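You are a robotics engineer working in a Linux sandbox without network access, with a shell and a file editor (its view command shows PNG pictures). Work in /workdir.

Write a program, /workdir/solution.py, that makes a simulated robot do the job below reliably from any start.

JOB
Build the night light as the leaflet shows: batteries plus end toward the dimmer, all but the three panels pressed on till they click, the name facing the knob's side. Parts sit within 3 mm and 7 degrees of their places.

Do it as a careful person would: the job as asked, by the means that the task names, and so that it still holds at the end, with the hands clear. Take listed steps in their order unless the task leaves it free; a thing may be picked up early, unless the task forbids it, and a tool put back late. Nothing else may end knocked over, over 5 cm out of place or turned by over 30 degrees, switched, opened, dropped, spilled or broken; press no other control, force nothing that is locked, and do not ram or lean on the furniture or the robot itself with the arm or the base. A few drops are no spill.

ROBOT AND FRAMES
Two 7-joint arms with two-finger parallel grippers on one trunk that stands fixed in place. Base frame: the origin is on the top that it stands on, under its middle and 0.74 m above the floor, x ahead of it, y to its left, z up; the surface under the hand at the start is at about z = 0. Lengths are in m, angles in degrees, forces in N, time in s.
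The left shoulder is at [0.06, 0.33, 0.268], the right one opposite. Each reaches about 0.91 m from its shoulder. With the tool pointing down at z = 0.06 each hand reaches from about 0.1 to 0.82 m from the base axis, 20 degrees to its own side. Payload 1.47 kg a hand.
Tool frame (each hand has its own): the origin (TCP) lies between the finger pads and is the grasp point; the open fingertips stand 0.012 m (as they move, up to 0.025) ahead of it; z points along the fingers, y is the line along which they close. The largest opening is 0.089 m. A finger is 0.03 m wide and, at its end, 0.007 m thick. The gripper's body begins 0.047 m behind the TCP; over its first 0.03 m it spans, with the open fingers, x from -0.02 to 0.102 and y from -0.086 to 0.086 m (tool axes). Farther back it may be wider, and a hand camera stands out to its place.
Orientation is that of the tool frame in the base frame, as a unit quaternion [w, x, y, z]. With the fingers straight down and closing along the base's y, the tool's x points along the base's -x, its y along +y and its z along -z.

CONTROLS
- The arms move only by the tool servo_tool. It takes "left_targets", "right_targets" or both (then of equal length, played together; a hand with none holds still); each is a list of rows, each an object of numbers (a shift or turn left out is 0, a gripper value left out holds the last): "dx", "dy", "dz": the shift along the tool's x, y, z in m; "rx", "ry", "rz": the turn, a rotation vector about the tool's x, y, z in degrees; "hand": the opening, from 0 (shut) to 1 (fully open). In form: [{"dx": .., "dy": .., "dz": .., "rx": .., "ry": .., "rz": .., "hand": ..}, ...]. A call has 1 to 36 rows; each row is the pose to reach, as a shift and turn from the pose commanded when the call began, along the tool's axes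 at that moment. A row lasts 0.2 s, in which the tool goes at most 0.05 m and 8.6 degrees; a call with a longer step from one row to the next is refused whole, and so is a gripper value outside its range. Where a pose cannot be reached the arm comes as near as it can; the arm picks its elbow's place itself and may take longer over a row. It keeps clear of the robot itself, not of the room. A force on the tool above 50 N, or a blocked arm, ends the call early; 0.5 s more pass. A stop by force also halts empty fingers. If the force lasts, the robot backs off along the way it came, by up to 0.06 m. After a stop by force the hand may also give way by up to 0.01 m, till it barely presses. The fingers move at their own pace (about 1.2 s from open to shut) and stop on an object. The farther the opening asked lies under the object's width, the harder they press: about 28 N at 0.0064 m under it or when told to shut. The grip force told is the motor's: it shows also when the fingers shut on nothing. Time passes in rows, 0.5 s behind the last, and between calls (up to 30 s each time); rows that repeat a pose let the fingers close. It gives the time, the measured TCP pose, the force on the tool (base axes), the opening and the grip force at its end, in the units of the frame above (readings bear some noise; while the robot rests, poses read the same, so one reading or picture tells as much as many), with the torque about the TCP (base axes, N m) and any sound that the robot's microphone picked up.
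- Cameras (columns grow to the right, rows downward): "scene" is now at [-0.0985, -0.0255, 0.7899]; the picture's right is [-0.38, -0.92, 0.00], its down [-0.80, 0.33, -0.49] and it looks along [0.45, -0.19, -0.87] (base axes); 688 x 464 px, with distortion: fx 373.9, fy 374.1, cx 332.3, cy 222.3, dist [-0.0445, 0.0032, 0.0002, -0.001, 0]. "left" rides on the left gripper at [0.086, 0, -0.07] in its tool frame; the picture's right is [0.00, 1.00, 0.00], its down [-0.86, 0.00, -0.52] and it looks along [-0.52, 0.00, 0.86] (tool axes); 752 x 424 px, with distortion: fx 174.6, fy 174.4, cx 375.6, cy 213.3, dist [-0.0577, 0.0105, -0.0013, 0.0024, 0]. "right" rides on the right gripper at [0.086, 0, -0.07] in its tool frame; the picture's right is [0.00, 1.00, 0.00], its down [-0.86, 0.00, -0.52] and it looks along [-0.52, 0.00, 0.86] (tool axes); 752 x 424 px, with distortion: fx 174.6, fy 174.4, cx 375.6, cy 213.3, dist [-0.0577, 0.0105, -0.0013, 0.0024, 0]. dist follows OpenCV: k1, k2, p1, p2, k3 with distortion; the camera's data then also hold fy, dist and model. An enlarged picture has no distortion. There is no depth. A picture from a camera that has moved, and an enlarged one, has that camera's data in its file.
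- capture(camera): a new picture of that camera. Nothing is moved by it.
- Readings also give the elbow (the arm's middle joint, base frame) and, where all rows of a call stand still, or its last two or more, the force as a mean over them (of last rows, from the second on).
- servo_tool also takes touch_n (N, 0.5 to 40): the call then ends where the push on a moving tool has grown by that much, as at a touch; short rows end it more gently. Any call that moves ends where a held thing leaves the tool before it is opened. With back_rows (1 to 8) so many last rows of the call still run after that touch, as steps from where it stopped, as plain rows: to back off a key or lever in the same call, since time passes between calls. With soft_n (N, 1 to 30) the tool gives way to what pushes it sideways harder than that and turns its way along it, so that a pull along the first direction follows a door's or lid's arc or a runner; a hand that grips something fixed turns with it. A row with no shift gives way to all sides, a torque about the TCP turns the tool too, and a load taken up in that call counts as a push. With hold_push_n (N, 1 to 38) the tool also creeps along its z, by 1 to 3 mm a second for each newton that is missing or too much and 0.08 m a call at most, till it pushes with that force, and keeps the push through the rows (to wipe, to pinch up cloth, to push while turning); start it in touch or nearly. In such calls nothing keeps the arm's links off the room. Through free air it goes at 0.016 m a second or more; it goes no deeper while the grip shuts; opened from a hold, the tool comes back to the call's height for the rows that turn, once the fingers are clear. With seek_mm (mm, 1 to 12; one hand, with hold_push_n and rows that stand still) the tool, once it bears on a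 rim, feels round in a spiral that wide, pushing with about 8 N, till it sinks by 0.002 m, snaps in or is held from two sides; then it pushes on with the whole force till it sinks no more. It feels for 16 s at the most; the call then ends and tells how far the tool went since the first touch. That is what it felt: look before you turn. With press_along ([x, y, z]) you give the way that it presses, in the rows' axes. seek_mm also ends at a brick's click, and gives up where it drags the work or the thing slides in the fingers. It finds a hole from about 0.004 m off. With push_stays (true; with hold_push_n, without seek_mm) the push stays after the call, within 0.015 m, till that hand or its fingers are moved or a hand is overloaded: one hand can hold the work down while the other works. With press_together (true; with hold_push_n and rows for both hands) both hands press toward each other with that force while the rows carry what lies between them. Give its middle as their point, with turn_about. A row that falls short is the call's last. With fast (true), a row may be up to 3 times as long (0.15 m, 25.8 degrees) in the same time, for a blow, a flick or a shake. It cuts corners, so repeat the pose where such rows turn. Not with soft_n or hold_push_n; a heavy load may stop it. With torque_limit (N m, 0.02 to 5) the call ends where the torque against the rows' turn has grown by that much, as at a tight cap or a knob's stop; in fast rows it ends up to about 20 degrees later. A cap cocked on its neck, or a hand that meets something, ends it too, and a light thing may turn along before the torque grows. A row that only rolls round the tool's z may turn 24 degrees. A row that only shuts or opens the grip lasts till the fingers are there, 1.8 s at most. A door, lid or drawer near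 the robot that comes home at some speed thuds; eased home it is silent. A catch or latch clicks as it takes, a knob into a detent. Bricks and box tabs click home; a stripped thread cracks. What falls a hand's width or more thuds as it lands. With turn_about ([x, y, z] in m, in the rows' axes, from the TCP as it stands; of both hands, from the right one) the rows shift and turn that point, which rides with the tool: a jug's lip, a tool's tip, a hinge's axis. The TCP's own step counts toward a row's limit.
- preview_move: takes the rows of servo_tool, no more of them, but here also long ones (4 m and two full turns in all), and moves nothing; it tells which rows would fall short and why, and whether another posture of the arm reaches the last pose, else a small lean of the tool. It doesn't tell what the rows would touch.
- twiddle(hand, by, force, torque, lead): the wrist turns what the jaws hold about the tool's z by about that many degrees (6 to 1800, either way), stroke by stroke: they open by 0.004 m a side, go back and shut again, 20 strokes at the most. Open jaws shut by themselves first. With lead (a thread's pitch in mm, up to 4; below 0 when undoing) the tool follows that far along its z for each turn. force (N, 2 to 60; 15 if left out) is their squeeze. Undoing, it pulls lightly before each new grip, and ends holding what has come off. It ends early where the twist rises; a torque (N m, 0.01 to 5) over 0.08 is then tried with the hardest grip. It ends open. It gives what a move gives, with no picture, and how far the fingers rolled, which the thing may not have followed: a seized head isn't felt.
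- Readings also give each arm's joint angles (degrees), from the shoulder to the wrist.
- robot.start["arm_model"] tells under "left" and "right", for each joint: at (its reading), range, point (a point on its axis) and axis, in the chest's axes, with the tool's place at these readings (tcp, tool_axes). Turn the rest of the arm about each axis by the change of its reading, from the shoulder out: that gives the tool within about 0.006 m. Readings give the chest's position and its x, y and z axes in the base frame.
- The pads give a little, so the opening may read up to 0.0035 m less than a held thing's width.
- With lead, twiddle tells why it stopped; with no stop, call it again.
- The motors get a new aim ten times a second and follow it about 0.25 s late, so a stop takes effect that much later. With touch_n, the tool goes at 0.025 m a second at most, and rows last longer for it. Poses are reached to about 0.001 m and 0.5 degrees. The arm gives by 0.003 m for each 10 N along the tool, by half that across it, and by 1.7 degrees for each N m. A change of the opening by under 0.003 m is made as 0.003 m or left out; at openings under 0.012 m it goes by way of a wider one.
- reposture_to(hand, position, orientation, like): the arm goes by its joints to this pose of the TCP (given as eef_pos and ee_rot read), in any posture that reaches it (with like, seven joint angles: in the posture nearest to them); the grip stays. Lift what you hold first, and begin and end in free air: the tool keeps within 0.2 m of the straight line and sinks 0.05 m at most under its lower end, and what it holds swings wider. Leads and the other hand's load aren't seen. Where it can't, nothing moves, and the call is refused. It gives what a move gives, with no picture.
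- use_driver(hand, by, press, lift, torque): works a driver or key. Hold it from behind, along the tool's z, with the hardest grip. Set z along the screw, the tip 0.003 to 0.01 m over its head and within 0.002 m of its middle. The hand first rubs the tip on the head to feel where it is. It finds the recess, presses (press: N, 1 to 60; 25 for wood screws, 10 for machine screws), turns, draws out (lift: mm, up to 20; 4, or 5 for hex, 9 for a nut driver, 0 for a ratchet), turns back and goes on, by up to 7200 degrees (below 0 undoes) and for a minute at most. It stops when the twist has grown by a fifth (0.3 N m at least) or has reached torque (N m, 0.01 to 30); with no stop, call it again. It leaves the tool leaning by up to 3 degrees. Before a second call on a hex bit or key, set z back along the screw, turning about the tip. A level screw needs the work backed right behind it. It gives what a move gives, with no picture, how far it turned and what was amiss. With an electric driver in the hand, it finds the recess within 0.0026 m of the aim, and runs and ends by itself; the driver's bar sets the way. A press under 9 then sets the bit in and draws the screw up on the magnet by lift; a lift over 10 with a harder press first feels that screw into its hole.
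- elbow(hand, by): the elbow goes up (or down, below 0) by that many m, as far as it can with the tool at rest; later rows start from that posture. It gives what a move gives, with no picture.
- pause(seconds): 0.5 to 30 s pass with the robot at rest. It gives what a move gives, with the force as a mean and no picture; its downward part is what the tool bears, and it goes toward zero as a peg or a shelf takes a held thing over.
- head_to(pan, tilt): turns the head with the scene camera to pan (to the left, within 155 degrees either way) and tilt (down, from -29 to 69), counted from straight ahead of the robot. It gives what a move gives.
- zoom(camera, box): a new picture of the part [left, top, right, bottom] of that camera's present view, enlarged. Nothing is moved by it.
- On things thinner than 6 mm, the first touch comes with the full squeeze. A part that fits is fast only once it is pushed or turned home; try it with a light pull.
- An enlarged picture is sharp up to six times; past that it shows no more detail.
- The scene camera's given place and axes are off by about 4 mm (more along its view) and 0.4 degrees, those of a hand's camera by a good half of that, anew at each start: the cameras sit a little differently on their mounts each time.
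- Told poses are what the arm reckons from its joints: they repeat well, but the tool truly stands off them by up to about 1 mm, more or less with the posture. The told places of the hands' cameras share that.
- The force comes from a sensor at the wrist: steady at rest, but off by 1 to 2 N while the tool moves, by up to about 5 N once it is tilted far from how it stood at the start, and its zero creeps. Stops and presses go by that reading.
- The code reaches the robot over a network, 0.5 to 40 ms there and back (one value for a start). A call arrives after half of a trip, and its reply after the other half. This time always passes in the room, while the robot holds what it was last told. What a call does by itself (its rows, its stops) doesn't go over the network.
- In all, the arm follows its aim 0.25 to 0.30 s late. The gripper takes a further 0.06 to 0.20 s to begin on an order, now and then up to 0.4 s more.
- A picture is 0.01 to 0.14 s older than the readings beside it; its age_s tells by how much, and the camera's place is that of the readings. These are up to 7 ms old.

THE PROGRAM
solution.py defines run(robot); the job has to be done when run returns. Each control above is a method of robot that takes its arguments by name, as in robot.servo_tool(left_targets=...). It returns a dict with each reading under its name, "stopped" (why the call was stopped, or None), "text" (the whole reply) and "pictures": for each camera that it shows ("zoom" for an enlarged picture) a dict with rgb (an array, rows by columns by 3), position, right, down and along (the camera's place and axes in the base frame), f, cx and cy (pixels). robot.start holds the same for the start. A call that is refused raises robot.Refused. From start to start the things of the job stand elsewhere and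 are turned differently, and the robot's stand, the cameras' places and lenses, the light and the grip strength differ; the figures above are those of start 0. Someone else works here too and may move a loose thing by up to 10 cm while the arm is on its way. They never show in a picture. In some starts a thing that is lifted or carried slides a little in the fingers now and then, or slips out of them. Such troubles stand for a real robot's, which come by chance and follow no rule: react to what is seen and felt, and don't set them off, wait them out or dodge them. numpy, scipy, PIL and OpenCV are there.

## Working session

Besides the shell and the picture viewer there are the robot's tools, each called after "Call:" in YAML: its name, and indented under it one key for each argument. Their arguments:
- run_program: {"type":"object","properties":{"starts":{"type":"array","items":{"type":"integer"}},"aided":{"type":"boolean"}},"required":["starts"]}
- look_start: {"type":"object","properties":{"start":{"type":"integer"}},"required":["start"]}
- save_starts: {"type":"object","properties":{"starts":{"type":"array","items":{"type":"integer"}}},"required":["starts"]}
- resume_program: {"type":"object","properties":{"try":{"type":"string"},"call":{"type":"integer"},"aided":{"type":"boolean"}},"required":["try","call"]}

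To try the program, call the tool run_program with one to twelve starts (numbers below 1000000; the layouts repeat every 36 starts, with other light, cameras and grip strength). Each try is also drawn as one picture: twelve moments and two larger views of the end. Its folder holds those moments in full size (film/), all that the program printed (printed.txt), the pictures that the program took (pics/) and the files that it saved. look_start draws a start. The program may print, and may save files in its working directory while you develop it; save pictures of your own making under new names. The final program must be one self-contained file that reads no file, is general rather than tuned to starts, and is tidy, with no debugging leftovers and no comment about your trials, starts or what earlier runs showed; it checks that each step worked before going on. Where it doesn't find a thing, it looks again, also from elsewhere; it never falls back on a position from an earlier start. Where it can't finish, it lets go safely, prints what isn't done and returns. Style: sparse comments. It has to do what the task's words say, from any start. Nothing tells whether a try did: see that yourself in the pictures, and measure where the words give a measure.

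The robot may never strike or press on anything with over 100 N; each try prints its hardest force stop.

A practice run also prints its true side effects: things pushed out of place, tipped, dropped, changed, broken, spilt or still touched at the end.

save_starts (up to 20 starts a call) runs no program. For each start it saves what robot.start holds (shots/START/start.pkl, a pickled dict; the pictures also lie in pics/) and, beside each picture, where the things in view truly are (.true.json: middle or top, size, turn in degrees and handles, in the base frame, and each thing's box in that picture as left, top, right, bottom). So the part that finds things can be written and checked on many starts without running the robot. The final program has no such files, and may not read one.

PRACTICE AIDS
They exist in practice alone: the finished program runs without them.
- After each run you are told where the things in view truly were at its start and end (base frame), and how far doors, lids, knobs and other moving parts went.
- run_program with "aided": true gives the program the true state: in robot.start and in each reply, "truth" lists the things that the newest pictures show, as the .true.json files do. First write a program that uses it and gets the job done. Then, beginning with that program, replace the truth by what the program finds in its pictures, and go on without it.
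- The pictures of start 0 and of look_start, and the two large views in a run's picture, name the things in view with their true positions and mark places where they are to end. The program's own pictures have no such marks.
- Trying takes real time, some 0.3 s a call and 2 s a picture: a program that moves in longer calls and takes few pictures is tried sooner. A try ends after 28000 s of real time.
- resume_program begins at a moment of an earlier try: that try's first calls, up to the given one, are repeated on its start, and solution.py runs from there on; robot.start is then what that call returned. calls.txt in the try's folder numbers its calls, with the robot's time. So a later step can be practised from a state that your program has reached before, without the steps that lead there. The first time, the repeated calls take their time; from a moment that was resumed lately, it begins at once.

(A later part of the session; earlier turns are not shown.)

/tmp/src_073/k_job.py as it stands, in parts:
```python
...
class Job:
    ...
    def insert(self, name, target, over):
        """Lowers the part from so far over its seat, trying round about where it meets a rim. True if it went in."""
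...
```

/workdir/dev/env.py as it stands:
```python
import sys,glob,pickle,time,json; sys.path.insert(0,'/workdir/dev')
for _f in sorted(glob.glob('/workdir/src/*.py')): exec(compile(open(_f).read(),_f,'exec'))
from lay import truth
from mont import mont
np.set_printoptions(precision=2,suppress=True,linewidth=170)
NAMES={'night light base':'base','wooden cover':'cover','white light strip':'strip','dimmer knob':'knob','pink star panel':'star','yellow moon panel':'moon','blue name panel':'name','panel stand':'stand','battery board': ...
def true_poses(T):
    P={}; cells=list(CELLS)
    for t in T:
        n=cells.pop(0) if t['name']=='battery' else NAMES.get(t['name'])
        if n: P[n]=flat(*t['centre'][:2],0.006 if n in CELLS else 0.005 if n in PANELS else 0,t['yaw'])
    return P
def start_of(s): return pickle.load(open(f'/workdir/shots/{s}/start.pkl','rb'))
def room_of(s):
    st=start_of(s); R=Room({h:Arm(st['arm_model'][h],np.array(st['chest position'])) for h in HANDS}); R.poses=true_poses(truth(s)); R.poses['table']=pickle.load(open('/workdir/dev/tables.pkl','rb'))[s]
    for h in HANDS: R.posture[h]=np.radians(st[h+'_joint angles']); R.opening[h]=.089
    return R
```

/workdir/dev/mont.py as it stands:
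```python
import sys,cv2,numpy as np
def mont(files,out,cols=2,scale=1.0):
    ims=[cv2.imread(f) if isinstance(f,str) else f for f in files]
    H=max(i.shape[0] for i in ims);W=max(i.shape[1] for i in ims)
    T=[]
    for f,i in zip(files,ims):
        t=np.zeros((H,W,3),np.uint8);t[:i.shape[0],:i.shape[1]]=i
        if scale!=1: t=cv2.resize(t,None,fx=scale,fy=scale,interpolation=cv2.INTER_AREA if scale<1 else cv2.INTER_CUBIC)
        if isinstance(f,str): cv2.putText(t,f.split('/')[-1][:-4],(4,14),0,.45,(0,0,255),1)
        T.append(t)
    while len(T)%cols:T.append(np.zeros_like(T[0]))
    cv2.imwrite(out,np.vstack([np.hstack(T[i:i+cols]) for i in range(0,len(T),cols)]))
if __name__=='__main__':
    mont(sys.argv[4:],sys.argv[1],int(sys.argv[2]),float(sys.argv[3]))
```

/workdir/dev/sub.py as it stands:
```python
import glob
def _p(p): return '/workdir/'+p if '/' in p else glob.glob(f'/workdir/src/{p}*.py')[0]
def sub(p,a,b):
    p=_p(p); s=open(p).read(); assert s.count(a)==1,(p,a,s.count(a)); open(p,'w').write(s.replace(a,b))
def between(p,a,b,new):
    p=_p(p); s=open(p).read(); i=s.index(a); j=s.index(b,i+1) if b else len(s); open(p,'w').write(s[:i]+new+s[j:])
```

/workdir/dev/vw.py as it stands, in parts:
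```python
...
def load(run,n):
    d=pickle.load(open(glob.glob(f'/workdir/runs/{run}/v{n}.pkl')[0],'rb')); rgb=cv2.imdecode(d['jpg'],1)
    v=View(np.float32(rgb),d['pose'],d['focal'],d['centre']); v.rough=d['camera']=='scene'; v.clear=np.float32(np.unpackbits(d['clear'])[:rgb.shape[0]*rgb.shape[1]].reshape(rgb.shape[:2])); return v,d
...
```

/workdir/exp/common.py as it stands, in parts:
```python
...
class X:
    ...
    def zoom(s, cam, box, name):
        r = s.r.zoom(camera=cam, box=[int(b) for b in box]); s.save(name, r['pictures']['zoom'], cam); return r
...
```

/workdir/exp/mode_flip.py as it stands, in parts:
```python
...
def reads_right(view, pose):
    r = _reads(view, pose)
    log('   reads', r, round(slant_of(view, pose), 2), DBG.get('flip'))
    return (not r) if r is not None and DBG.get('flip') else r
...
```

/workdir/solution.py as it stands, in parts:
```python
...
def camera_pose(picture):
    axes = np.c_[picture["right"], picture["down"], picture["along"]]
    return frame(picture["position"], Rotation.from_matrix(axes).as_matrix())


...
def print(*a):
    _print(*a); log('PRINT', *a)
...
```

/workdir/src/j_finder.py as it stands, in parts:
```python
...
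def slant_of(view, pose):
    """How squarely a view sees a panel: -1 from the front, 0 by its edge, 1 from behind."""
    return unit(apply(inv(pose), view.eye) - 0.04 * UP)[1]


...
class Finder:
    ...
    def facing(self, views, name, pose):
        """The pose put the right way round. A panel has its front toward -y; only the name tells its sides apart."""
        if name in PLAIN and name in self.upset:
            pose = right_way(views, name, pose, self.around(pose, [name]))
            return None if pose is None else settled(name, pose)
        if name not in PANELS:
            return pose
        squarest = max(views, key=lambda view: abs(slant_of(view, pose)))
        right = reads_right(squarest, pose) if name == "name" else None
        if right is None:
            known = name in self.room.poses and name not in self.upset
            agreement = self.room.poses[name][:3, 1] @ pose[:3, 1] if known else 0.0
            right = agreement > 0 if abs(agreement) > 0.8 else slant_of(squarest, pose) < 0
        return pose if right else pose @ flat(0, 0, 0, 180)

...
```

Call:
run_program:
  starts: [557,3,20]
  aided: true

```text
start 557: the program ran to its end; ended at 371 s after 314 calls; force stops 0; side effects: none; picture: runs/074_start557/film.png
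truly, at the start (base frame, m): night light base middle [0.241, -0.162, 0.026], turned 139.0 degrees; yellow moon panel middle [0.485, -0.298, 0.046], turned -33.0 degrees; blue name panel middle [0.565, -0.349, 0.06], turned -33.0 degrees; pink star panel middle [0.422, -0.257, 0.046], turned -33.0 degrees; battery middle [0.173, 0.024, 0.013], turned -59.0 degrees; battery middle [0.216, 0.05, 0.013], turned -59.0 degrees; white light strip middle [0.342, -0.094, 0.007], turned -40.0 degrees; wooden cover middle [0.208, -0.395, 0.018], turned 23.0 degrees; dimmer knob middle [0.111, 0.103, 0.009], turned 178.0 degrees; leaflet middle [0.425, 0.099, 0.133], turned -53.0 degrees; panel stand middle [0.502, -0.309, 0.009], turned -33.0 degrees; pillar candle middle [0.919, -0.283, 0.055], turned -38.0 degrees; battery board middle [0.193, 0.036, 0.005], turned -59.0 degrees
truly, at the end (base frame, m): night light base middle [0.242, -0.16, 0.026], turned 139.0 degrees; yellow moon panel middle [0.485, -0.298, 0.046], turned -33.0 degrees; blue name panel middle [0.233, -0.171, 0.087], turned 139.0 degrees; pink star panel middle [0.422, -0.257, 0.046], turned -33.0 degrees; battery middle [0.173, 0.024, 0.013], turned -59.0 degrees; battery middle [0.216, 0.05, 0.013], turned -59.0 degrees; white light strip middle [0.342, -0.094, 0.007], turned -40.0 degrees; wooden cover middle [0.242, -0.16, 0.026], turned 139.0 degrees; dimmer knob middle [0.198, -0.107, 0.053], turned -106.0 degrees
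The night light is built.

start 3: the program ran to its end; ended at 403 s after 314 calls; force stops 0; side effects: none; picture: runs/074_start3/film.png
truly, at the start (base frame, m): night light base middle [0.295, -0.064, 0.026], turned 166.0 degrees; yellow moon panel middle [0.491, -0.199, 0.046], turned -43.0 degrees; blue name panel middle [0.56, -0.265, 0.06], turned -43.0 degrees; pink star panel middle [0.436, -0.148, 0.046], turned -43.0 degrees; battery middle [0.118, 0.037, 0.013], turned -54.0 degrees; battery middle [0.159, 0.067, 0.013], turned -54.0 degrees; white light strip middle [0.146, -0.242, 0.007], turned -86.0 degrees; wooden cover middle [0.328, -0.31, 0.018], turned 29.0 degrees; dimmer knob middle [0.087, 0.132, 0.009], turned 6.0 degrees; leaflet middle [0.482, 0.027, 0.133], turned -47.0 degrees; battery board middle [0.138, 0.051, 0.005], turned -54.0 degrees; panel stand middle [0.505, -0.213, 0.009], turned -43.0 degrees
truly, at the end (base frame, m): night light base middle [0.295, -0.064, 0.026], turned 166.0 degrees; yellow moon panel middle [0.491, -0.199, 0.046], turned -43.0 degrees; blue name panel middle [0.292, -0.077, 0.087], turned 166.0 degrees; pink star panel middle [0.436, -0.148, 0.046], turned -43.0 degrees; battery middle [0.118, 0.037, 0.013], turned -54.0 degrees; battery middle [0.159, 0.067, 0.013], turned -54.0 degrees; white light strip middle [0.146, -0.242, 0.007], turned -86.0 degrees; wooden cover middle [0.295, -0.064, 0.026], turned 166.0 degrees; dimmer knob middle [0.232, -0.037, 0.053], turned -132.0 degrees
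The night light is built.

start 20: the program ran to its end; ended at 424 s after 354 calls; force stops 0; side effects: none; picture: runs/074_start20/film.png
truly, at the start (base frame, m): night light base middle [0.411, -0.155, 0.026], turned 125.0 degrees; yellow moon panel middle [0.428, -0.426, 0.046], turned -80.0 degrees; blue name panel middle [0.445, -0.519, 0.06], turned -80.0 degrees; pink star panel middle [0.415, -0.352, 0.046], turned -80.0 degrees; battery middle [0.165, 0.047, 0.013], turned -111.0 degrees; battery middle [0.212, 0.029, 0.013], turned -111.0 degrees; white light strip middle [0.164, -0.216, 0.007], turned 109.0 degrees; wooden cover middle [0.23, -0.459, 0.018], turned 24.0 degrees; dimmer knob middle [0.379, 0.091, 0.009], turned 158.0 degrees; panel stand middle [0.432, -0.445, 0.009], turned -80.0 degrees; leaflet middle [0.627, -0.213, 0.133], turned -85.0 degrees; battery board middle [0.187, 0.038, 0.005], turned -111.0 degrees; pillar candle middle [0.65, -0.75, 0.055], turned -83.0 degrees
truly, at the end (base frame, m): night light base middle [0.407, -0.153, 0.026], turned 126.0 degrees; yellow moon panel middle [0.428, -0.426, 0.046], turned -80.0 degrees; blue name panel middle [0.396, -0.161, 0.087], turned 126.0 degrees; pink star panel middle [0.415, -0.352, 0.046], turned -80.0 degrees; battery middle [0.165, 0.047, 0.013], turned -111.0 degrees; battery middle [0.212, 0.029, 0.013], turned -111.0 degrees; white light strip middle [0.164, -0.216, 0.007], turned 109.0 degrees; wooden cover middle [0.407, -0.153, 0.026], turned 126.0 degrees; dimmer knob middle [0.376, -0.092, 0.053], turned 170.0 degrees
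The night light is built.
```

```bash
cd /workdir && for s in 557 3 20; do echo == $s; grep -E "reads|Trouble|plan name|confirm name|made name|set down" runs/074_start$s/log.txt | cut -c1-110; done; cat exp/quiet.py
```

```text
== 557
[16/9]    reads None 0.06 False
[75/15] PRINT Trouble: the right hand met something.
[238/26] plan name right 18.9 [  0.     0.   102.65] 0
[249/27]    reads True 0.29 False
[309/33]    confirm name 0.96 109 1.8 0.3
[309/33]    reads True 0.38 False
== 3
[16/9]    reads None -0.25 True
[174/22] plan name right 19.4 [  0.     0.   102.65] 0
[179/23]    reads True 0.28 True
[179/23] PRINT Trouble: the name lies differently.
[180/23] plan name right 19.0 [  0.     0.   102.65] 0
[185/24]    reads False 0.29 True
[240/30]    confirm name 0.92 104 1.7 0.9
[240/30]    reads False 0.38 False
[240/30] PRINT Trouble: the name is not seen to face the knob's side.
[253/33]    reads True 0.53 False
[253/33]   made name [291.9 -76.6  31. ] -13.9 err [-0.2 -0.5 -1. ] 0.1 tilt 0
[253/33] plan name right 19.6 [  0.     0.   102.65] 0
[312/40]    confirm name 0.97 111 2.0 0.3
[312/40]    reads True 0.38 False
== 20
[16/9]    reads None 0.42 True
[208/23] plan name right 18.8 [  0.     0.   102.65] 0
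[216/24]    reads True 0.29 True
[216/24] PRINT Trouble: the name lies differently.
[217/24] plan name right 19.2 [  0.     0.   102.65] 0
[222/25]    reads False 0.29 True
[280/31]    confirm name 0.97 112 1.5 0.3
[280/31]    reads False 0.38 False
[280/31] PRINT Trouble: the name is not seen to face the knob's side.
[294/34]    reads True 0.5 False
[294/34]   made name [ 396.  -162.2   30.9] -53.7 err [ 0.7 -0.5 -1.1] 0.3 tilt 0
[294/34] plan name right 19.6 [  0.     0.   102.65] 0
[351/41]    confirm name 0.97 112 1.8 0.3
[351/41]    reads True 0.39 False
_print = lambda *a, _p=_print, **k: _p(*a, **k) if k or not str(a[0]).startswith('Trouble') else None
```

```bash
cd /workdir && cat > /tmp/e29.py <<'E'
import sys; sys.path.insert(0,'dev')
from sub import *
sub('j_', '''        squarest = max(views, key=lambda view: abs(slant_of(view, pose)))
        right = reads_right(squarest, pose) if name == "name" else None
''', '''        views = sorted(views, key=lambda view: -abs(slant_of(view, pose)))
        readings = (reads_right(view, pose) for view in views if name == "name")
        right = next((reading for reading in readings if reading is not None), None)
''')
sub('j_', 'slant_of(squarest, pose) < 0', 'slant_of(views[0], pose) < 0')
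E
python3 /tmp/e29.py; grep -n "met something" -B16 -A14 runs/074_start557/log.txt | cut -c1-190
```

```text
51-[59/15]      down [ 0.4  0.  35.2] [-0.1  0.2  0.4] 0
52-[60/15]      down [ 0.4  0.  32.7] [0.2 0.1 0.4] 0
53-[61/15]      down [ 0.  -0.  30.7] [0.4 0.  0. ] 0
54-[62/15]      down [ 0.3  0.1 28.5] [0.1 0.1 0.2] 0
55-[63/15]      down [ 0.3  0.2 26.3] [0.2 0.1 0. ] 0
56-[64/15]      down [ 0.   0.5 24.4] [0.2 0.3 0.1] 0
57-[65/15]      down [ 0.9 -0.4 22.1] [0.2 0.2 0.1] 0
58-[66/15]      down [ 0.1  0.3 20.3] [ 0.2 -0.1  0.3] 0
59-[67/15]      down [-0.2  0.4 17.6] [ 0.1 -0.   0.2] 0
60-[68/15]      down [ 0.6  0.1 16.2] [0.3 1.3 2.6] 0
61-[69/15]      down [ 0.5  1.6 12.7] [ 0.2  0.3 -0.1] 0
62-[70/15]      down [ 0.3  0.3 10.4] [0.3 0.4 0.4] 0
63-[71/15]      down [0.3 0.  9.1] [-1.   1.5  3.6] 0
64-[72/15]      down [ 0.2 -0.   9. ] [-0.1  2.1  7.1] 0
65-[72/15]    rests at 9.0 7.1
66-[75/15] STOPPED servo_tool stopped in row 1 (right hand): the force on the tool changed by as much as  {'right': array([ 0.22, -0.14,  0.06])}
67:[75/15] PRINT Trouble: the right hand met something.
68-[79/16]    swung 0.83/131 0.84/131 [-0.06 -0.47 -0.2  -0.09 -0.47  0.03]
69-[79/16]    load cover 0.83/131 [-0.04 -0.46 -0.15 -0.1  -0.47  0.03]
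70-[79/16]   load cover [ 244.7 -159.5  136.1] 139.2 err [-0.4 -0.6  0.1] 0.2 tilt 1
71-[83/17]    recognise base 5 ['1.38/z0/t0']
72-[83/17]   spot base [ 241.4 -162.     0. ] 138.8 err [-0.9  0.5] -0.2 tilt 0
73-[83/17]    measure base 0.8 140 [-0.19  0.37  0.08  0.12  0.06  0.  ]
74-[86/18]    swung 0.82/116 0.83/119 [ 0.05  0.4  -0.23 -0.02 -0.1   0.02]
75-[86/18]    load cover 0.82/116 [ 0.1   0.41 -0.14 -0.03 -0.13 -0.  ]
76-[86/18]   load cover [326.3 -64.1  64. ] 138.8 err [-0.4 -0.1 -1. ] -0.2 tilt 1
77-[86/18]    measure base 0.66 92 [-0.91 -4.08 -0.07  0.07 -0.02  0.1 ]
78-[86/18]   close base [ 244.7 -159.9    0. ] 138.9 err [-2.  -3.2] -0.1 tilt 0
79-[89/18]      down [-0.   0.1 54.7] [ 0.1  0.2 -0.4] 0
80-[90/18]      down [-0.2  0.2 52. ] [-0.1  0.1 -0.4] 0
81-[91/18]      down [-0.1 -0.3 50.4] [ 0.   0.1 -0.4] 0
```

```bash
cd /workdir && sed -n 34,50p runs/074_start557/log.txt | cut -c1-190; sed -n 96,135p runs/074_start557/log.txt | cut -c1-150; cd dev; OMP_NUM_THREADS=1 PYTHONPATH=.:$PYTHONPATH python3 vw.py 074_start557 2 0.85 14 15 17 18
```

```text
[36/13]   load cover [ 207.1 -394.8  135.6] 22.3 err [-0.6  0.5 -0.4] -0.7 tilt 0
[45/14]    recognise base 5 ['1.40/z0/t0']
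[45/14]   spot base [ 241.5 -163.5    0. ] 139.5 err [-1.3  0.8] 0.5 tilt 0
[45/14]    measure base 0.85 159 [ 0.04 -0.25 -0.06  0.12  0.28  0.14]
[48/15]    swung 0.80/112 0.81/113 [-0.17 -0.26 -0.29 -0.08 -0.23  0.31]
[48/15]    load cover 0.80/112 [-0.12 -0.25 -0.17 -0.08 -0.27  0.29]
[48/15]   load cover [325.7 -63.5  64. ] 139.7 err [-0.9 -0.1 -0. ] -0.3 tilt 1
[48/15]    measure base 0.66 92 [-0.39 -3.72 -0.05  0.03 -0.02 -0.11]
[48/15]   close base [ 244.3 -160.7    0. ] 139.5 err [-1.7 -3.2] 0.5 tilt 0
[51/15]      down [ 0.4 -0.1 53.4] [ 0.1  0.2 -0.1] 0
[52/15]      down [-0.   0.5 50.3] [-0.1  0.1  0.1] 0
[53/15]      down [ 0.5 -0.1 49. ] [0.2 0.1 0.3] 0
[54/15]      down [ 0.8 -0.1 46.3] [0.1 0.1 0. ] 0
[55/15]      down [-0.   0.5 44. ] [0.  0.1 0.1] 0
[56/15]      down [ 0.5  0.  42. ] [0.  0.3 0.3] 0
[57/15]      down [-0.4  0.8 39.3] [0.  0.  0.3] 0
[58/15]      down [ 0.4  0.  38. ] [ 0.1 -0.2  0.3] 0
[106/18]      down [-0.  -0.8 17.4] [ 0.2  0.2 -0.4] 0
[107/18]      down [ 0.1 -0.8 17.1] [-1.2 -0.4  4.7] 0
[108/18]      down [ 0.5 -0.8 16.7] [-1.8  0.5  7.1] 0
[108/18]    rests at 16.7 7.1
[112/18]      down [-0.5 -0.3 18.7] [ 0.  -0.4 -0.2] 0
[113/18]      down [ 0.7 -0.2 17. ] [-0.3 -0.4 -0.2] 0
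[114/18]      down [ 0.3 -1.4 16.5] [-0.   1.1  5.3] 0
[115/18]      down [ 0.1 -1.3 16.2] [-1.6 -0.6  7. ] 0
[115/18]    rests at 16.2 7.0
[119/18]      down [-0.6 -0.3 18.7] [0.  0.1 0. ] 0
[120/18]      down [ 0.5  0.5 16.4] [0.2 0.1 0.1] 0
[121/18]      down [-0.1 -0.2 14.7] [0.1 0.2 0.3] 0
[122/18]      down [-0.5  0.1 12.1] [ 0.1 -0.2  0.2] 0
[123/18]      down [-0.3 -0.1 10.3] [ 0.1 -0.2 -0.1] 0
[124/18]      down [-0.1 -0.1  8.7] [ 0.1 -0.1  0.5] 0
[125/18]      down [-0.2 -0.2  8.5] [-1.9  2.5  6.9] 0
[125/18]    rests at 8.5 6.9
[129/18]      down [ 0.6 -0.2 12. ] [ 0.4  0.2 -0.1] 0
[130/18]      down [-0.  -0.5  9. ] [ 0.  -0.5 -0.4] 0
[131/18]      down [-0.  -0.3  8.3] [-1.2  1.6  4.6] 0
[132/18]      down [-0.  -0.3  8.2] [-0.3  1.7  6.5] 0
[132/18]    rests at 8.2 6.5
[136/18]      down [ 0.1 -0.2 11.3] [ 0.1 -0.   0. ] 0
[137/18]      down [ 0.2 -0.1 10. ] [ 0.1 -0.2  0.1] 0
[138/18]      down [-0.   0.3  8.3] [ 0.5 -0.5  2.6] 0
[139/18]      down [-0.5  1.7  4.9] [-0.2  1.   1.4] 0
[140/18]      down [-0.2  1.7  2.9] [0.  1.3 1.4] 0
[141/18]      down [-0.   1.5  1.6] [0.5 1.7 3.6] 0
[142/18]      down [0.2 2.  0.4] [0.1 0.3 5.6] 0
[143/18]      down [0.4 1.9 0.3] [-1.4  0.9  8.9] 0
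[143/18]    rests at 0.3 8.9
[155/19]    recognise cover 5 ['1.78/z8/t0']
[155/19]   spot cover [ 241.8 -159.4    8. ] 138.7 err [ 0.6 -0.3 -1. ] -0.3 tilt 0
[158/19]      down [-0.3  0.6  3.6] [-0.1  0.3  0. ] 0
[159/19]      down [ 0.5 -0.8  1.5] [ 0.   0.3 -0.1] 0
[160/19]      down [ 0.4 -0.2  1.2] [-0.3 -0.6  2.9] 0
[161/19]      down [ 0.7 -0.2  1.3] [-0.9 -0.8  7.8] 0
[162/19]      down [ 0.8 -0.3  1.2] [-0.3 -0.4 13.4] 0
[163/19]      down [ 0.8 -0.2  1.1] [-1.  -0.8 18.1] 0
[164/19] HEARD snap
```

View /workdir/pics/m.png

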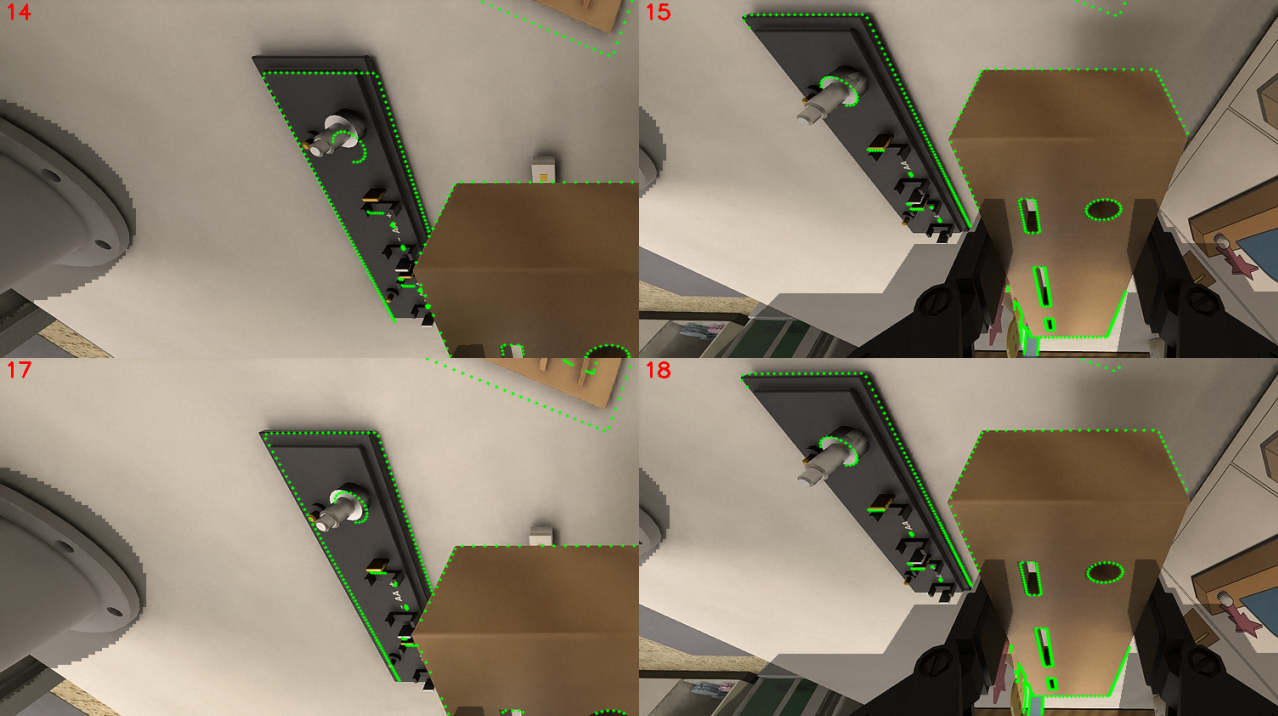

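```bash
cd /workdir && python3 dev/final.py && cp solution.py /tmp/final_075.py && cp -r src /tmp/src_075
```

```text
unused top ['run']
unused methods []
unused attrs set()
2468 lines; longest [127, 127, 127, 127, 128, 128, 129, 129] over 130: 0
```

Call:
run_program:
  starts: [558,559,560,561,562,563,564,565,566,567,568,569]

```text
start 558: the program ran to its end; ended at 638 s after 564 calls; force stops 0; side effects: none; picture: runs/075_start558/film.png
truly, at the start (base frame, m): night light base middle [0.28, -0.075, 0.026], turned -8.0 degrees; yellow moon panel middle [0.353, -0.304, 0.046], turned -89.0 degrees; blue name panel middle [0.355, -0.399, 0.06], turned -89.0 degrees; pink star panel middle [0.352, -0.229, 0.046], turned -89.0 degrees; battery middle [0.146, 0.079, 0.013], turned -64.0 degrees; battery middle [0.191, 0.101, 0.013], turned -64.0 degrees; white light strip middle [0.233, 0.249, 0.007], turned 158.0 degrees; wooden cover middle [0.025, -0.189, 0.018], turned -176.0 degrees; dimmer knob middle [0.275, 0.131, 0.009], turned 110.0 degrees; leaflet middle [0.508, 0.0, 0.133], turned -92.0 degrees; panel stand middle [0.354, -0.324, 0.009], turned -89.0 degrees; battery board middle [0.167, 0.089, 0.005], turned -64.0 degrees; stock carton middle [0.55, 0.49, 0.04], turned -97.0 degrees
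truly, at the end (base frame, m): night light base middle [0.279, -0.076, 0.026], turned -8.0 degrees; yellow moon panel middle [0.218, -0.055, 0.073], turned -7.0 degrees; blue name panel middle [0.28, -0.063, 0.087], turned -8.0 degrees; pink star panel middle [0.345, -0.072, 0.073], turned -8.0 degrees; battery middle [0.218, -0.079, 0.024], turned -8.0 degrees; white light strip middle [0.281, -0.063, 0.024], turned 172.0 degrees; wooden cover middle [0.279, -0.076, 0.026], turned -7.0 degrees; dimmer knob middle [0.345, -0.096, 0.053], turned 107.0 degrees
The night light is built.

start 559: the program ran to its end; ended at 632 s after 582 calls; force stops 0; side effects: none; picture: runs/075_start559/film.png
truly, at the start (base frame, m): night light base middle [0.378, 0.093, 0.026], turned -92.0 degrees; yellow moon panel middle [0.351, -0.235, 0.046], turned -104.0 degrees; blue name panel middle [0.328, -0.327, 0.06], turned -104.0 degrees; pink star panel middle [0.37, -0.163, 0.046], turned -104.0 degrees; battery middle [0.118, 0.143, 0.013], turned -93.0 degrees; battery middle [0.168, 0.14, 0.013], turned -93.0 degrees; white light strip middle [0.202, 0.459, 0.007], turned 158.0 degrees; wooden cover middle [0.219, -0.047, 0.018], turned -97.0 degrees; dimmer knob middle [0.244, 0.252, 0.009], turned 164.0 degrees; leaflet middle [0.548, 0.064, 0.133], turned -93.0 degrees; panel stand middle [0.346, -0.255, 0.009], turned -104.0 degrees; battery board middle [0.141, 0.142, 0.005], turned -93.0 degrees
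truly, at the end (base frame, m): night light base middle [0.378, 0.093, 0.026], turned -92.0 degrees; yellow moon panel middle [0.394, 0.157, 0.073], turned -92.0 degrees; blue name panel middle [0.392, 0.093, 0.087], turned -92.0 degrees; pink star panel middle [0.389, 0.029, 0.073], turned -92.0 degrees; battery middle [0.367, 0.092, 0.024], turned -91.0 degrees; battery middle [0.369, 0.154, 0.024], turned -91.0 degrees; white light strip middle [0.391, 0.093, 0.024], turned -92.0 degrees; wooden cover middle [0.378, 0.093, 0.026], turned -92.0 degrees; dimmer knob middle [0.365, 0.026, 0.053], turned -20.0 degrees
The night light is built.

start 560: the program ran to its end; ended at 1763 s after 1292 calls; force stops 0; side effects: none; picture: runs/075_start560/film.png
truly, at the start (base frame, m): night light base middle [0.411, -0.155, 0.026], turned 125.0 degrees; yellow moon panel middle [0.428, -0.426, 0.046], turned -80.0 degrees; blue name panel middle [0.445, -0.519, 0.06], turned -80.0 degrees; pink star panel middle [0.415, -0.352, 0.046], turned -80.0 degrees; battery middle [0.165, 0.047, 0.013], turned -111.0 degrees; battery middle [0.212, 0.029, 0.013], turned -111.0 degrees; white light strip middle [0.164, -0.216, 0.007], turned 109.0 degrees; wooden cover middle [0.23, -0.459, 0.018], turned 24.0 degrees; dimmer knob middle [0.379, 0.091, 0.009], turned 158.0 degrees; panel stand middle [0.432, -0.445, 0.009], turned -80.0 degrees; leaflet middle [0.627, -0.213, 0.133], turned -85.0 degrees; battery board middle [0.187, 0.038, 0.005], turned -111.0 degrees
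truly, at the end (base frame, m): night light base middle [0.408, -0.154, 0.026], turned 125.0 degrees; yellow moon panel middle [0.434, -0.213, 0.073], turned 125.0 degrees; blue name panel middle [0.397, -0.161, 0.087], turned 125.0 degrees; pink star panel middle [0.36, -0.108, 0.073], turned 125.0 degrees; wooden cover middle [0.408, -0.154, 0.026], turned 125.0 degrees; dimmer knob middle [0.378, -0.092, 0.053], turned -101.0 degrees
Trouble: stopped in row 4 (left hand): the held thing left the tool; the commanded pose is now the measured one.
Trouble: the strip is not where it seemed to be.
Trouble: no hand can take the strip.
Trouble: no hand can take the strip.
Trouble: the strip is not found.
Trouble: no hand can take the strip.
Trouble: the strip is not found.
Trouble: no hand can take the strip.
Trouble: the strip is not found.
Trouble: no hand can take the strip.
Trouble: no hand can take the strip.
Trouble: no hand can take the strip.
Trouble: the strip is not found.
Trouble: the strip lies differently.
Trouble: the strip is not seen well from near.
Trouble: the strip lies differently.
The night light is built.

start 561: the program ran to its end; ended at 647 s after 556 calls; force stops 0; side effects: none; picture: runs/075_start561/film.png
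truly, at the start (base frame, m): night light base middle [0.263, -0.172, 0.026], turned -178.0 degrees; yellow moon panel middle [0.401, -0.437, 0.046], turned -92.0 degrees; blue name panel middle [0.397, -0.532, 0.06], turned -92.0 degrees; pink star panel middle [0.404, -0.362, 0.046], turned -92.0 degrees; battery middle [0.335, -0.032, 0.013], turned -61.0 degrees; battery middle [0.379, -0.008, 0.013], turned -61.0 degrees; white light strip middle [0.178, 0.181, 0.007], turned 137.0 degrees; wooden cover middle [0.243, -0.395, 0.018], turned -134.0 degrees; dimmer knob middle [0.202, 0.074, 0.009], turned -123.0 degrees; battery board middle [0.356, -0.02, 0.005], turned -61.0 degrees; leaflet middle [0.608, -0.202, 0.133], turned -99.0 degrees; panel stand middle [0.4, -0.457, 0.009], turned -92.0 degrees
truly, at the end (base frame, m): night light base middle [0.262, -0.173, 0.026], turned -178.0 degrees; yellow moon panel middle [0.326, -0.183, 0.073], turned -178.0 degrees; blue name panel middle [0.263, -0.186, 0.087], turned -178.0 degrees; pink star panel middle [0.199, -0.188, 0.073], turned -178.0 degrees; battery middle [0.26, -0.162, 0.024], turned -177.0 degrees; battery middle [0.322, -0.16, 0.024], turned -178.0 degrees; wooden cover middle [0.262, -0.173, 0.026], turned -178.0 degrees; dimmer knob middle [0.194, -0.164, 0.053], turned -151.0 degrees
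The night light is built.

start 562: the program ran to its end; ended at 684 s after 584 calls; force stops 0; side effects: none; picture: runs/075_start562/film.png
truly, at the start (base frame, m): night light base middle [0.257, -0.136, 0.026], turned 125.0 degrees; yellow moon panel middle [0.411, -0.255, 0.046], turned -95.0 degrees; blue name panel middle [0.403, -0.349, 0.06], turned -95.0 degrees; pink star panel middle [0.417, -0.18, 0.046], turned -95.0 degrees; battery middle [0.197, 0.038, 0.013], turned -60.0 degrees; battery middle [0.24, 0.063, 0.013], turned -60.0 degrees; white light strip middle [0.36, 0.069, 0.007], turned -68.0 degrees; wooden cover middle [0.213, -0.415, 0.018], turned 39.0 degrees; dimmer knob middle [0.258, 0.266, 0.009], turned -65.0 degrees; leaflet middle [0.599, -0.142, 0.133], turned -97.0 degrees; panel stand middle [0.409, -0.274, 0.009], turned -95.0 degrees; battery board middle [0.217, 0.05, 0.005], turned -60.0 degrees
truly, at the end (base frame, m): night light base middle [0.257, -0.136, 0.026], turned 125.0 degrees; yellow moon panel middle [0.282, -0.196, 0.073], turned 125.0 degrees; blue name panel middle [0.246, -0.144, 0.087], turned 125.0 degrees; pink star panel middle [0.209, -0.091, 0.073], turned 125.0 degrees; battery middle [0.3, -0.179, 0.024], turned 124.0 degrees; battery middle [0.265, -0.128, 0.024], turned 124.0 degrees; white light strip middle [0.246, -0.144, 0.024], turned 124.0 degrees; wooden cover middle [0.257, -0.136, 0.026], turned 125.0 degrees; dimmer knob middle [0.227, -0.074, 0.053], turned -147.0 degrees
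Trouble: the cover is not seen well from near.
Trouble: the cover lies differently.
The night light is built.

start 563: the program ran to its end; ended at 739 s after 620 calls; force stops 0; side effects: none; picture: runs/075_start563/film.png
truly, at the start (base frame, m): night light base middle [0.255, -0.207, 0.026], turned 160.0 degrees; yellow moon panel middle [0.467, -0.195, 0.046], turned -45.0 degrees; blue name panel middle [0.534, -0.262, 0.06], turned -45.0 degrees; pink star panel middle [0.414, -0.142, 0.046], turned -45.0 degrees; battery middle [0.14, 0.056, 0.013], turned -62.0 degrees; battery middle [0.184, 0.08, 0.013], turned -62.0 degrees; white light strip middle [0.141, 0.255, 0.007], turned 66.0 degrees; wooden cover middle [0.371, -0.399, 0.018], turned 73.0 degrees; dimmer knob middle [0.146, -0.068, 0.009], turned -80.0 degrees; leaflet middle [0.455, 0.039, 0.133], turned -43.0 degrees; panel stand middle [0.481, -0.209, 0.009], turned -45.0 degrees
truly, at the end (base frame, m): night light base middle [0.254, -0.208, 0.026], turned 160.0 degrees; yellow moon panel middle [0.31, -0.241, 0.073], turned 161.0 degrees; blue name panel middle [0.249, -0.219, 0.087], turned 160.0 degrees; pink star panel middle [0.19, -0.198, 0.073], turned 160.0 degrees; wooden cover middle [0.254, -0.208, 0.026], turned 160.0 degrees; dimmer knob middle [0.194, -0.174, 0.053], turned -102.0 degrees
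Trouble: the knob is not seen well from near.
Trouble: the knob lies differently.
Trouble: the name lies differently.
The night light is built.

start 564: the program ran to its end; ended at 1136 s after 916 calls; force stops 0; side effects: none; picture: runs/075_start564/film.png
truly, at the start (base frame, m): night light base middle [0.265, -0.146, 0.026], turned 104.0 degrees; yellow moon panel middle [0.438, -0.426, 0.046], turned -108.0 degrees; blue name panel middle [0.409, -0.517, 0.06], turned -108.0 degrees; pink star panel middle [0.461, -0.355, 0.046], turned -108.0 degrees; battery middle [0.25, 0.022, 0.013], turned -95.0 degrees; battery middle [0.3, 0.018, 0.013], turned -95.0 degrees; white light strip middle [0.399, -0.075, 0.007], turned 78.0 degrees; wooden cover middle [0.19, -0.393, 0.018], turned -82.0 degrees; dimmer knob middle [0.372, 0.035, 0.009], turned 131.0 degrees; battery board middle [0.274, 0.02, 0.005], turned -95.0 degrees; panel stand middle [0.432, -0.445, 0.009], turned -108.0 degrees; leaflet middle [0.625, -0.275, 0.133], turned -88.0 degrees
truly, at the end (base frame, m): night light base middle [0.264, -0.145, 0.026], turned 104.0 degrees; yellow moon panel middle [0.267, -0.21, 0.073], turned 104.0 degrees; blue name panel middle [0.251, -0.149, 0.087], turned 104.0 degrees; pink star panel middle [0.235, -0.086, 0.073], turned 104.0 degrees; battery middle [0.274, -0.14, 0.024], turned 104.0 degrees; battery middle [0.289, -0.2, 0.024], turned 104.0 degrees; white light strip middle [0.251, -0.148, 0.024], turned 105.0 degrees; wooden cover middle [0.264, -0.145, 0.026], turned 104.0 degrees; dimmer knob middle [0.258, -0.076, 0.053], turned -100.0 degrees
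Trouble: stopped in row 4 (right hand): the held thing left the tool; the commanded pose is now the measured one.
Trouble: the fingers missed the name.
Trouble: the name lies differently.
Trouble: the fingers missed the name.
Trouble: no hand can take the name.
Trouble: no hand can take the name.
Trouble: no hand can take the name.
The night light is built.

start 565: the program ran to its end; ended at 629 s after 563 calls; force stops 0; side effects: none; picture: runs/075_start565/film.png
truly, at the start (base frame, m): night light base middle [0.251, 0.092, 0.026], turned -6.0 degrees; yellow moon panel middle [0.388, -0.084, 0.046], turned -85.0 degrees; blue name panel middle [0.396, -0.178, 0.06], turned -85.0 degrees; pink star panel middle [0.382, -0.009, 0.046], turned -85.0 degrees; battery middle [0.297, 0.341, 0.013], turned -130.0 degrees; battery middle [0.336, 0.309, 0.013], turned -130.0 degrees; white light strip middle [0.382, 0.492, 0.007], turned -94.0 degrees; wooden cover middle [0.189, -0.1, 0.018], turned -53.0 degrees; dimmer knob middle [0.389, 0.172, 0.009], turned -74.0 degrees; leaflet middle [0.575, 0.095, 0.133], turned -86.0 degrees; panel stand middle [0.39, -0.104, 0.009], turned -85.0 degrees; battery board middle [0.316, 0.326, 0.005], turned -130.0 degrees; stock carton middle [0.65, 0.69, 0.04], turned -97.0 degrees
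truly, at the end (base frame, m): night light base middle [0.249, 0.092, 0.026], turned -6.0 degrees; yellow moon panel middle [0.188, 0.112, 0.073], turned -6.0 degrees; blue name panel middle [0.251, 0.105, 0.087], turned -6.0 degrees; pink star panel middle [0.315, 0.099, 0.073], turned -6.0 degrees; battery middle [0.25, 0.081, 0.024], turned -6.0 degrees; battery middle [0.189, 0.088, 0.024], turned -6.0 degrees; white light strip middle [0.251, 0.105, 0.024], turned 174.0 degrees; wooden cover middle [0.249, 0.092, 0.026], turned -6.0 degrees; dimmer knob middle [0.316, 0.074, 0.053], turned -108.0 degrees
The night light is built.

start 566: the program ran to its end; ended at 659 s after 571 calls; force stops 0; side effects: none; picture: runs/075_start566/film.png
truly, at the start (base frame, m): night light base middle [0.347, 0.063, 0.026], turned 45.0 degrees; yellow moon panel middle [0.391, -0.219, 0.046], turned -111.0 degrees; blue name panel middle [0.358, -0.308, 0.06], turned -111.0 degrees; pink star panel middle [0.418, -0.149, 0.046], turned -111.0 degrees; battery middle [0.341, 0.228, 0.013], turned -96.0 degrees; battery middle [0.39, 0.222, 0.013], turned -96.0 degrees; white light strip middle [0.275, 0.353, 0.007], turned 164.0 degrees; wooden cover middle [0.173, -0.114, 0.018], turned -104.0 degrees; dimmer knob middle [0.154, 0.142, 0.009], turned -88.0 degrees; leaflet middle [0.605, 0.077, 0.133], turned -87.0 degrees; panel stand middle [0.384, -0.237, 0.009], turned -111.0 degrees; battery board middle [0.364, 0.225, 0.005], turned -96.0 degrees
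truly, at the end (base frame, m): night light base middle [0.347, 0.062, 0.026], turned 45.0 degrees; yellow moon panel middle [0.292, 0.027, 0.073], turned 45.0 degrees; blue name panel middle [0.337, 0.071, 0.087], turned 45.0 degrees; pink star panel middle [0.383, 0.116, 0.073], turned 45.0 degrees; battery middle [0.356, 0.056, 0.024], turned 45.0 degrees; battery middle [0.312, 0.012, 0.024], turned 45.0 degrees; white light strip middle [0.338, 0.072, 0.024], turned 45.0 degrees; wooden cover middle [0.347, 0.062, 0.026], turned 45.0 degrees; dimmer knob middle [0.403, 0.102, 0.053], turned 170.0 degrees
The night light is built.

start 567: the program ran to its end; ended at 849 s after 688 calls; force stops 0; side effects: none; picture: runs/075_start567/film.png
truly, at the start (base frame, m): night light base middle [0.247, -0.062, 0.026], turned 77.0 degrees; yellow moon panel middle [0.471, -0.206, 0.046], turned -84.0 degrees; blue name panel middle [0.48, -0.3, 0.06], turned -84.0 degrees; pink star panel middle [0.464, -0.131, 0.046], turned -84.0 degrees; battery middle [0.114, 0.121, 0.013], turned -76.0 degrees; battery middle [0.162, 0.133, 0.013], turned -76.0 degrees; white light strip middle [0.392, 0.267, 0.007], turned 42.0 degrees; wooden cover middle [0.24, -0.252, 0.018], turned -6.0 degrees; dimmer knob middle [0.188, 0.361, 0.009], turned 169.0 degrees; panel stand middle [0.473, -0.225, 0.009], turned -84.0 degrees; leaflet middle [0.605, 0.138, 0.133], turned -87.0 degrees; stock carton middle [0.65, 0.59, 0.04], turned -97.0 degrees; battery board middle [0.137, 0.127, 0.005], turned -76.0 degrees
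truly, at the end (base frame, m): night light base middle [0.245, -0.063, 0.026], turned 77.0 degrees; yellow moon panel middle [0.218, -0.122, 0.073], turned 77.0 degrees; blue name panel middle [0.233, -0.06, 0.087], turned 77.0 degrees; pink star panel middle [0.248, 0.003, 0.073], turned 77.0 degrees; white light strip middle [0.233, -0.06, 0.024], turned 77.0 degrees; wooden cover middle [0.245, -0.063, 0.026], turned 77.0 degrees; dimmer knob middle [0.272, 0.001, 0.053], turned -93.0 degrees
Trouble: stopped in row 1 (right hand): the held thing left the tool; the commanded pose is now the measured one.
Trouble: stopped (left hand): the held thing left the tool; the commanded pose is now the measured one.
The night light is built.

start 568: the program ran to its end; ended at 719 s after 623 calls; force stops 0; side effects: none; picture: runs/075_start568/film.png
truly, at the start (base frame, m): night light base middle [0.39, -0.152, 0.026], turned -65.0 degrees; yellow moon panel middle [0.389, -0.413, 0.046], turned -81.0 degrees; blue name panel middle [0.405, -0.507, 0.06], turned -81.0 degrees; pink star panel middle [0.377, -0.339, 0.046], turned -81.0 degrees; battery middle [0.256, 0.065, 0.013], turned -74.0 degrees; battery middle [0.304, 0.079, 0.013], turned -74.0 degrees; white light strip middle [0.464, 0.058, 0.007], turned 103.0 degrees; wooden cover middle [0.17, -0.178, 0.018], turned -34.0 degrees; dimmer knob middle [0.179, 0.023, 0.009], turned 53.0 degrees; leaflet middle [0.601, -0.263, 0.133], turned -85.0 degrees; battery board middle [0.279, 0.072, 0.005], turned -74.0 degrees; panel stand middle [0.392, -0.433, 0.009], turned -81.0 degrees
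truly, at the end (base frame, m): night light base middle [0.391, -0.152, 0.026], turned -65.0 degrees; yellow moon panel middle [0.375, -0.089, 0.073], turned -65.0 degrees; blue name panel middle [0.403, -0.146, 0.087], turned -65.0 degrees; pink star panel middle [0.429, -0.204, 0.073], turned -65.0 degrees; battery middle [0.382, -0.158, 0.024], turned -65.0 degrees; battery middle [0.355, -0.102, 0.025], turned -65.0 degrees; white light strip middle [0.402, -0.147, 0.024], turned 115.0 degrees; wooden cover middle [0.391, -0.152, 0.026], turned -65.0 degrees; dimmer knob middle [0.409, -0.218, 0.053], turned -15.0 degrees
Trouble: stopped (right hand): the held thing left the tool; the commanded pose is now the measured one.
The night light is built.

start 569: the program ran to its end; ended at 723 s after 631 calls; force stops 0; side effects: none; picture: runs/075_start569/film.png
truly, at the start (base frame, m): night light base middle [0.32, -0.172, 0.026], turned 169.0 degrees; yellow moon panel middle [0.397, -0.403, 0.046], turned -93.0 degrees; blue name panel middle [0.392, -0.497, 0.06], turned -93.0 degrees; pink star panel middle [0.4, -0.328, 0.046], turned -93.0 degrees; battery middle [0.245, 0.013, 0.013], turned -69.0 degrees; battery middle [0.291, 0.03, 0.013], turned -69.0 degrees; white light strip middle [0.385, 0.168, 0.007], turned -11.0 degrees; wooden cover middle [0.144, -0.489, 0.018], turned 156.0 degrees; dimmer knob middle [0.23, 0.196, 0.009], turned 175.0 degrees; leaflet middle [0.604, -0.139, 0.133], turned -99.0 degrees; battery board middle [0.267, 0.021, 0.005], turned -69.0 degrees; panel stand middle [0.396, -0.423, 0.009], turned -93.0 degrees; stock carton middle [0.65, 0.39, 0.04], turned -97.0 degrees
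truly, at the end (base frame, m): night light base middle [0.32, -0.173, 0.026], turned 169.0 degrees; yellow moon panel middle [0.379, -0.198, 0.073], turned 169.0 degrees; blue name panel middle [0.318, -0.185, 0.087], turned 169.0 degrees; pink star panel middle [0.254, -0.173, 0.073], turned 169.0 degrees; battery middle [0.32, -0.161, 0.024], turned 169.0 degrees; battery middle [0.381, -0.173, 0.024], turned 169.0 degrees; white light strip middle [0.317, -0.185, 0.024], turned -11.0 degrees; wooden cover middle [0.32, -0.173, 0.026], turned 169.0 degrees; dimmer knob middle [0.255, -0.149, 0.053], turned 134.0 degrees
Trouble: the strip is not seen well from near.
Trouble: the strip is not where it seemed to be.
The night light is built.
```

```bash
cd /workdir && cmp solution.py /tmp/final_075.py && echo same && cmp solution.py runs/075_start558/solution.py && echo tested; cd dev && cat > check075.py <<'E'
import glob,json,cv2,numpy as np
from mont import mont
# end truth: base, moon, name, star, knob, cover (x,y,yaw) as reported
T={558:[(.279,-.076,-8),(.218,-.055,-7),(.28,-.063,-8),(.345,-.072,-8),(.345,-.096,0),(.279,-.076,-7)],
559:[(.378,.093,-92),(.394,.157,-92),(.392,.093,-92),(.389,.029,-92),(.365,.026,0),(.378,.093,-92)],
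560:[(.408,-.154,125),(.434,-.213,125),(.397,-.161,125),(.36,-.108,125),(.378,-.092,0),(.408,-.154,125)],
561:[(.262,-.173,-178),(.326,-.183,-178),(.263,-.186,-178),(.199,-.188,-178),(.194,-.164,0),(.262,-.173,-178)],
562:[(.257,-.136,125),(.282,-.196,125),(.246,-.144,125),(.209,-.091,125),(.227,-.074,0),(.257,-.136,125)],
563:[(.254,-.208,160),(.31,-.241,161),(.249,-.219,160),(.19,-.198,160),(.194,-.174,0),(.254,-.208,160)],
564:[(.264,-.145,104),(.267,-.21,104),(.251,-.149,104),(.235,-.086,104),(.258,-.076,0),(.264,-.145,104)],
565:[(.249,.092,-6),(.188,.112,-6),(.251,.105,-6),(.315,.099,-6),(.316,.074,0),(.249,.092,-6)],
566:[(.347,.062,45),(.292,.027,45),(.337,.071,45),(.383,.116,45),(.403,.102,0),(.347,.062,45)],
567:[(.245,-.063,77),(.218,-.122,77),(.233,-.06,77),(.248,.003,77),(.272,.001,0),(.245,-.063,77)],
568:[(.391,-.152,-65),(.375,-.089,-65),(.403,-.146,-65),(.429,-.204,-65),(.409,-.218,0),(.391,-.152,-65)],
569:[(.32,-.173,169),(.379,-.198,169),(.318,-.185,169),(.254,-.173,169),(.255,-.149,0),(.32,-.173,169)]}
seats=[(-64,13),(0,13),(64,13),(68,-11),(0,0)]
ims=[]
for s,(b,*ps) in T.items():
    a=np.radians(b[2]);R=np.array([[np.cos(a),-np.sin(a)],[np.sin(a),np.cos(a)]])
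    print(s,[round(float(np.linalg.norm(R.T@(np.array(p[:2])-b[:2])*1e3-q)),1) for p,q in zip(ps,seats)],[p[2]-b[2] for p in ps[:3]])
    u,v=np.meshgrid(np.arange(-105,105,1/3),np.arange(38,-38,-1/3))
    P=np.dstack([(np.dstack([u,v])/1e3)@R.T+b[:2],np.full(u.shape,.029)])
    best=None
    for f in sorted(glob.glob(f'../runs/075_start{s}/pics/*zoom.json')):
        j=json.load(open(f));d=P-j['position'];z=d@j['along']
        if z.min()<.02: continue
        im=cv2.imread(f[:-4]+'png')
        o=cv2.remap(im,(j['f']*(d@j['right'])/z+j['cx']).astype('f4'),(j['f']*(d@j['down'])/z+j['cy']).astype('f4'),cv2.INTER_LINEAR)
        o2=o.astype(int);blue=(o2[...,0]>o2[...,2]+35)
        sc=min(blue[(abs(u-c+7)<15)&(abs(v+11)<5)].mean() for c in (-60.2,1.8))
        strip=o2[(abs(u)<70)&(abs(v-13)<4)].min(1).mean()>110
        if sc>.3 and (best is None or (strip,sc)>best[0]): best=((strip,sc),o,f)
    if best is None: print('no view',s); continue
    cv2.putText(best[1],f"{s} {best[2].split('/')[-1][:-10]}",(4,16),0,.6,(0,255,255),2);ims.append(best[1])
mont(ims,'/workdir/pics/m.png',3,.72)
E
OMP_NUM_THREADS=1 PYTHONPATH=.:$PYTHONPATH python3 check075.py
```

```text
same
tested
558 [1.0, 0.8, 0.8, 0.4, 0.0] [1, 0, 0]
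559 [0.9, 1.1, 0.5, 0.7, 0.0] [0, 0, 0]
560 [0.9, 0.6, 1.2, 0.0, 0.0] [0, 0, 0]
561 [0.9, 0.5, 0.6, 0.5, 0.0] [0, 0, 0]
562 [1.1, 0.6, 0.6, 0.0, 0.0] [0, 0, 0]
563 [1.1, 1.3, 0.7, 0.4, 0.0] [1, 0, 0]
564 [0.3, 0.9, 0.9, 0.4, 0.0] [0, 0, 0]
565 [1.3, 0.6, 1.3, 0.5, 0.0] [0, 0, 0]
566 [1.2, 0.8, 0.5, 0.3, 0.0] [0, 0, 0]
567 [0.4, 0.7, 1.5, 1.0, 0.0] [0, 0, 0]
568 [0.9, 0.6, 1.0, 0.8, 0.0] [0, 0, 0]
569 [1.3, 0.9, 0.9, 0.4, 0.0] [0, 0, 0]
```

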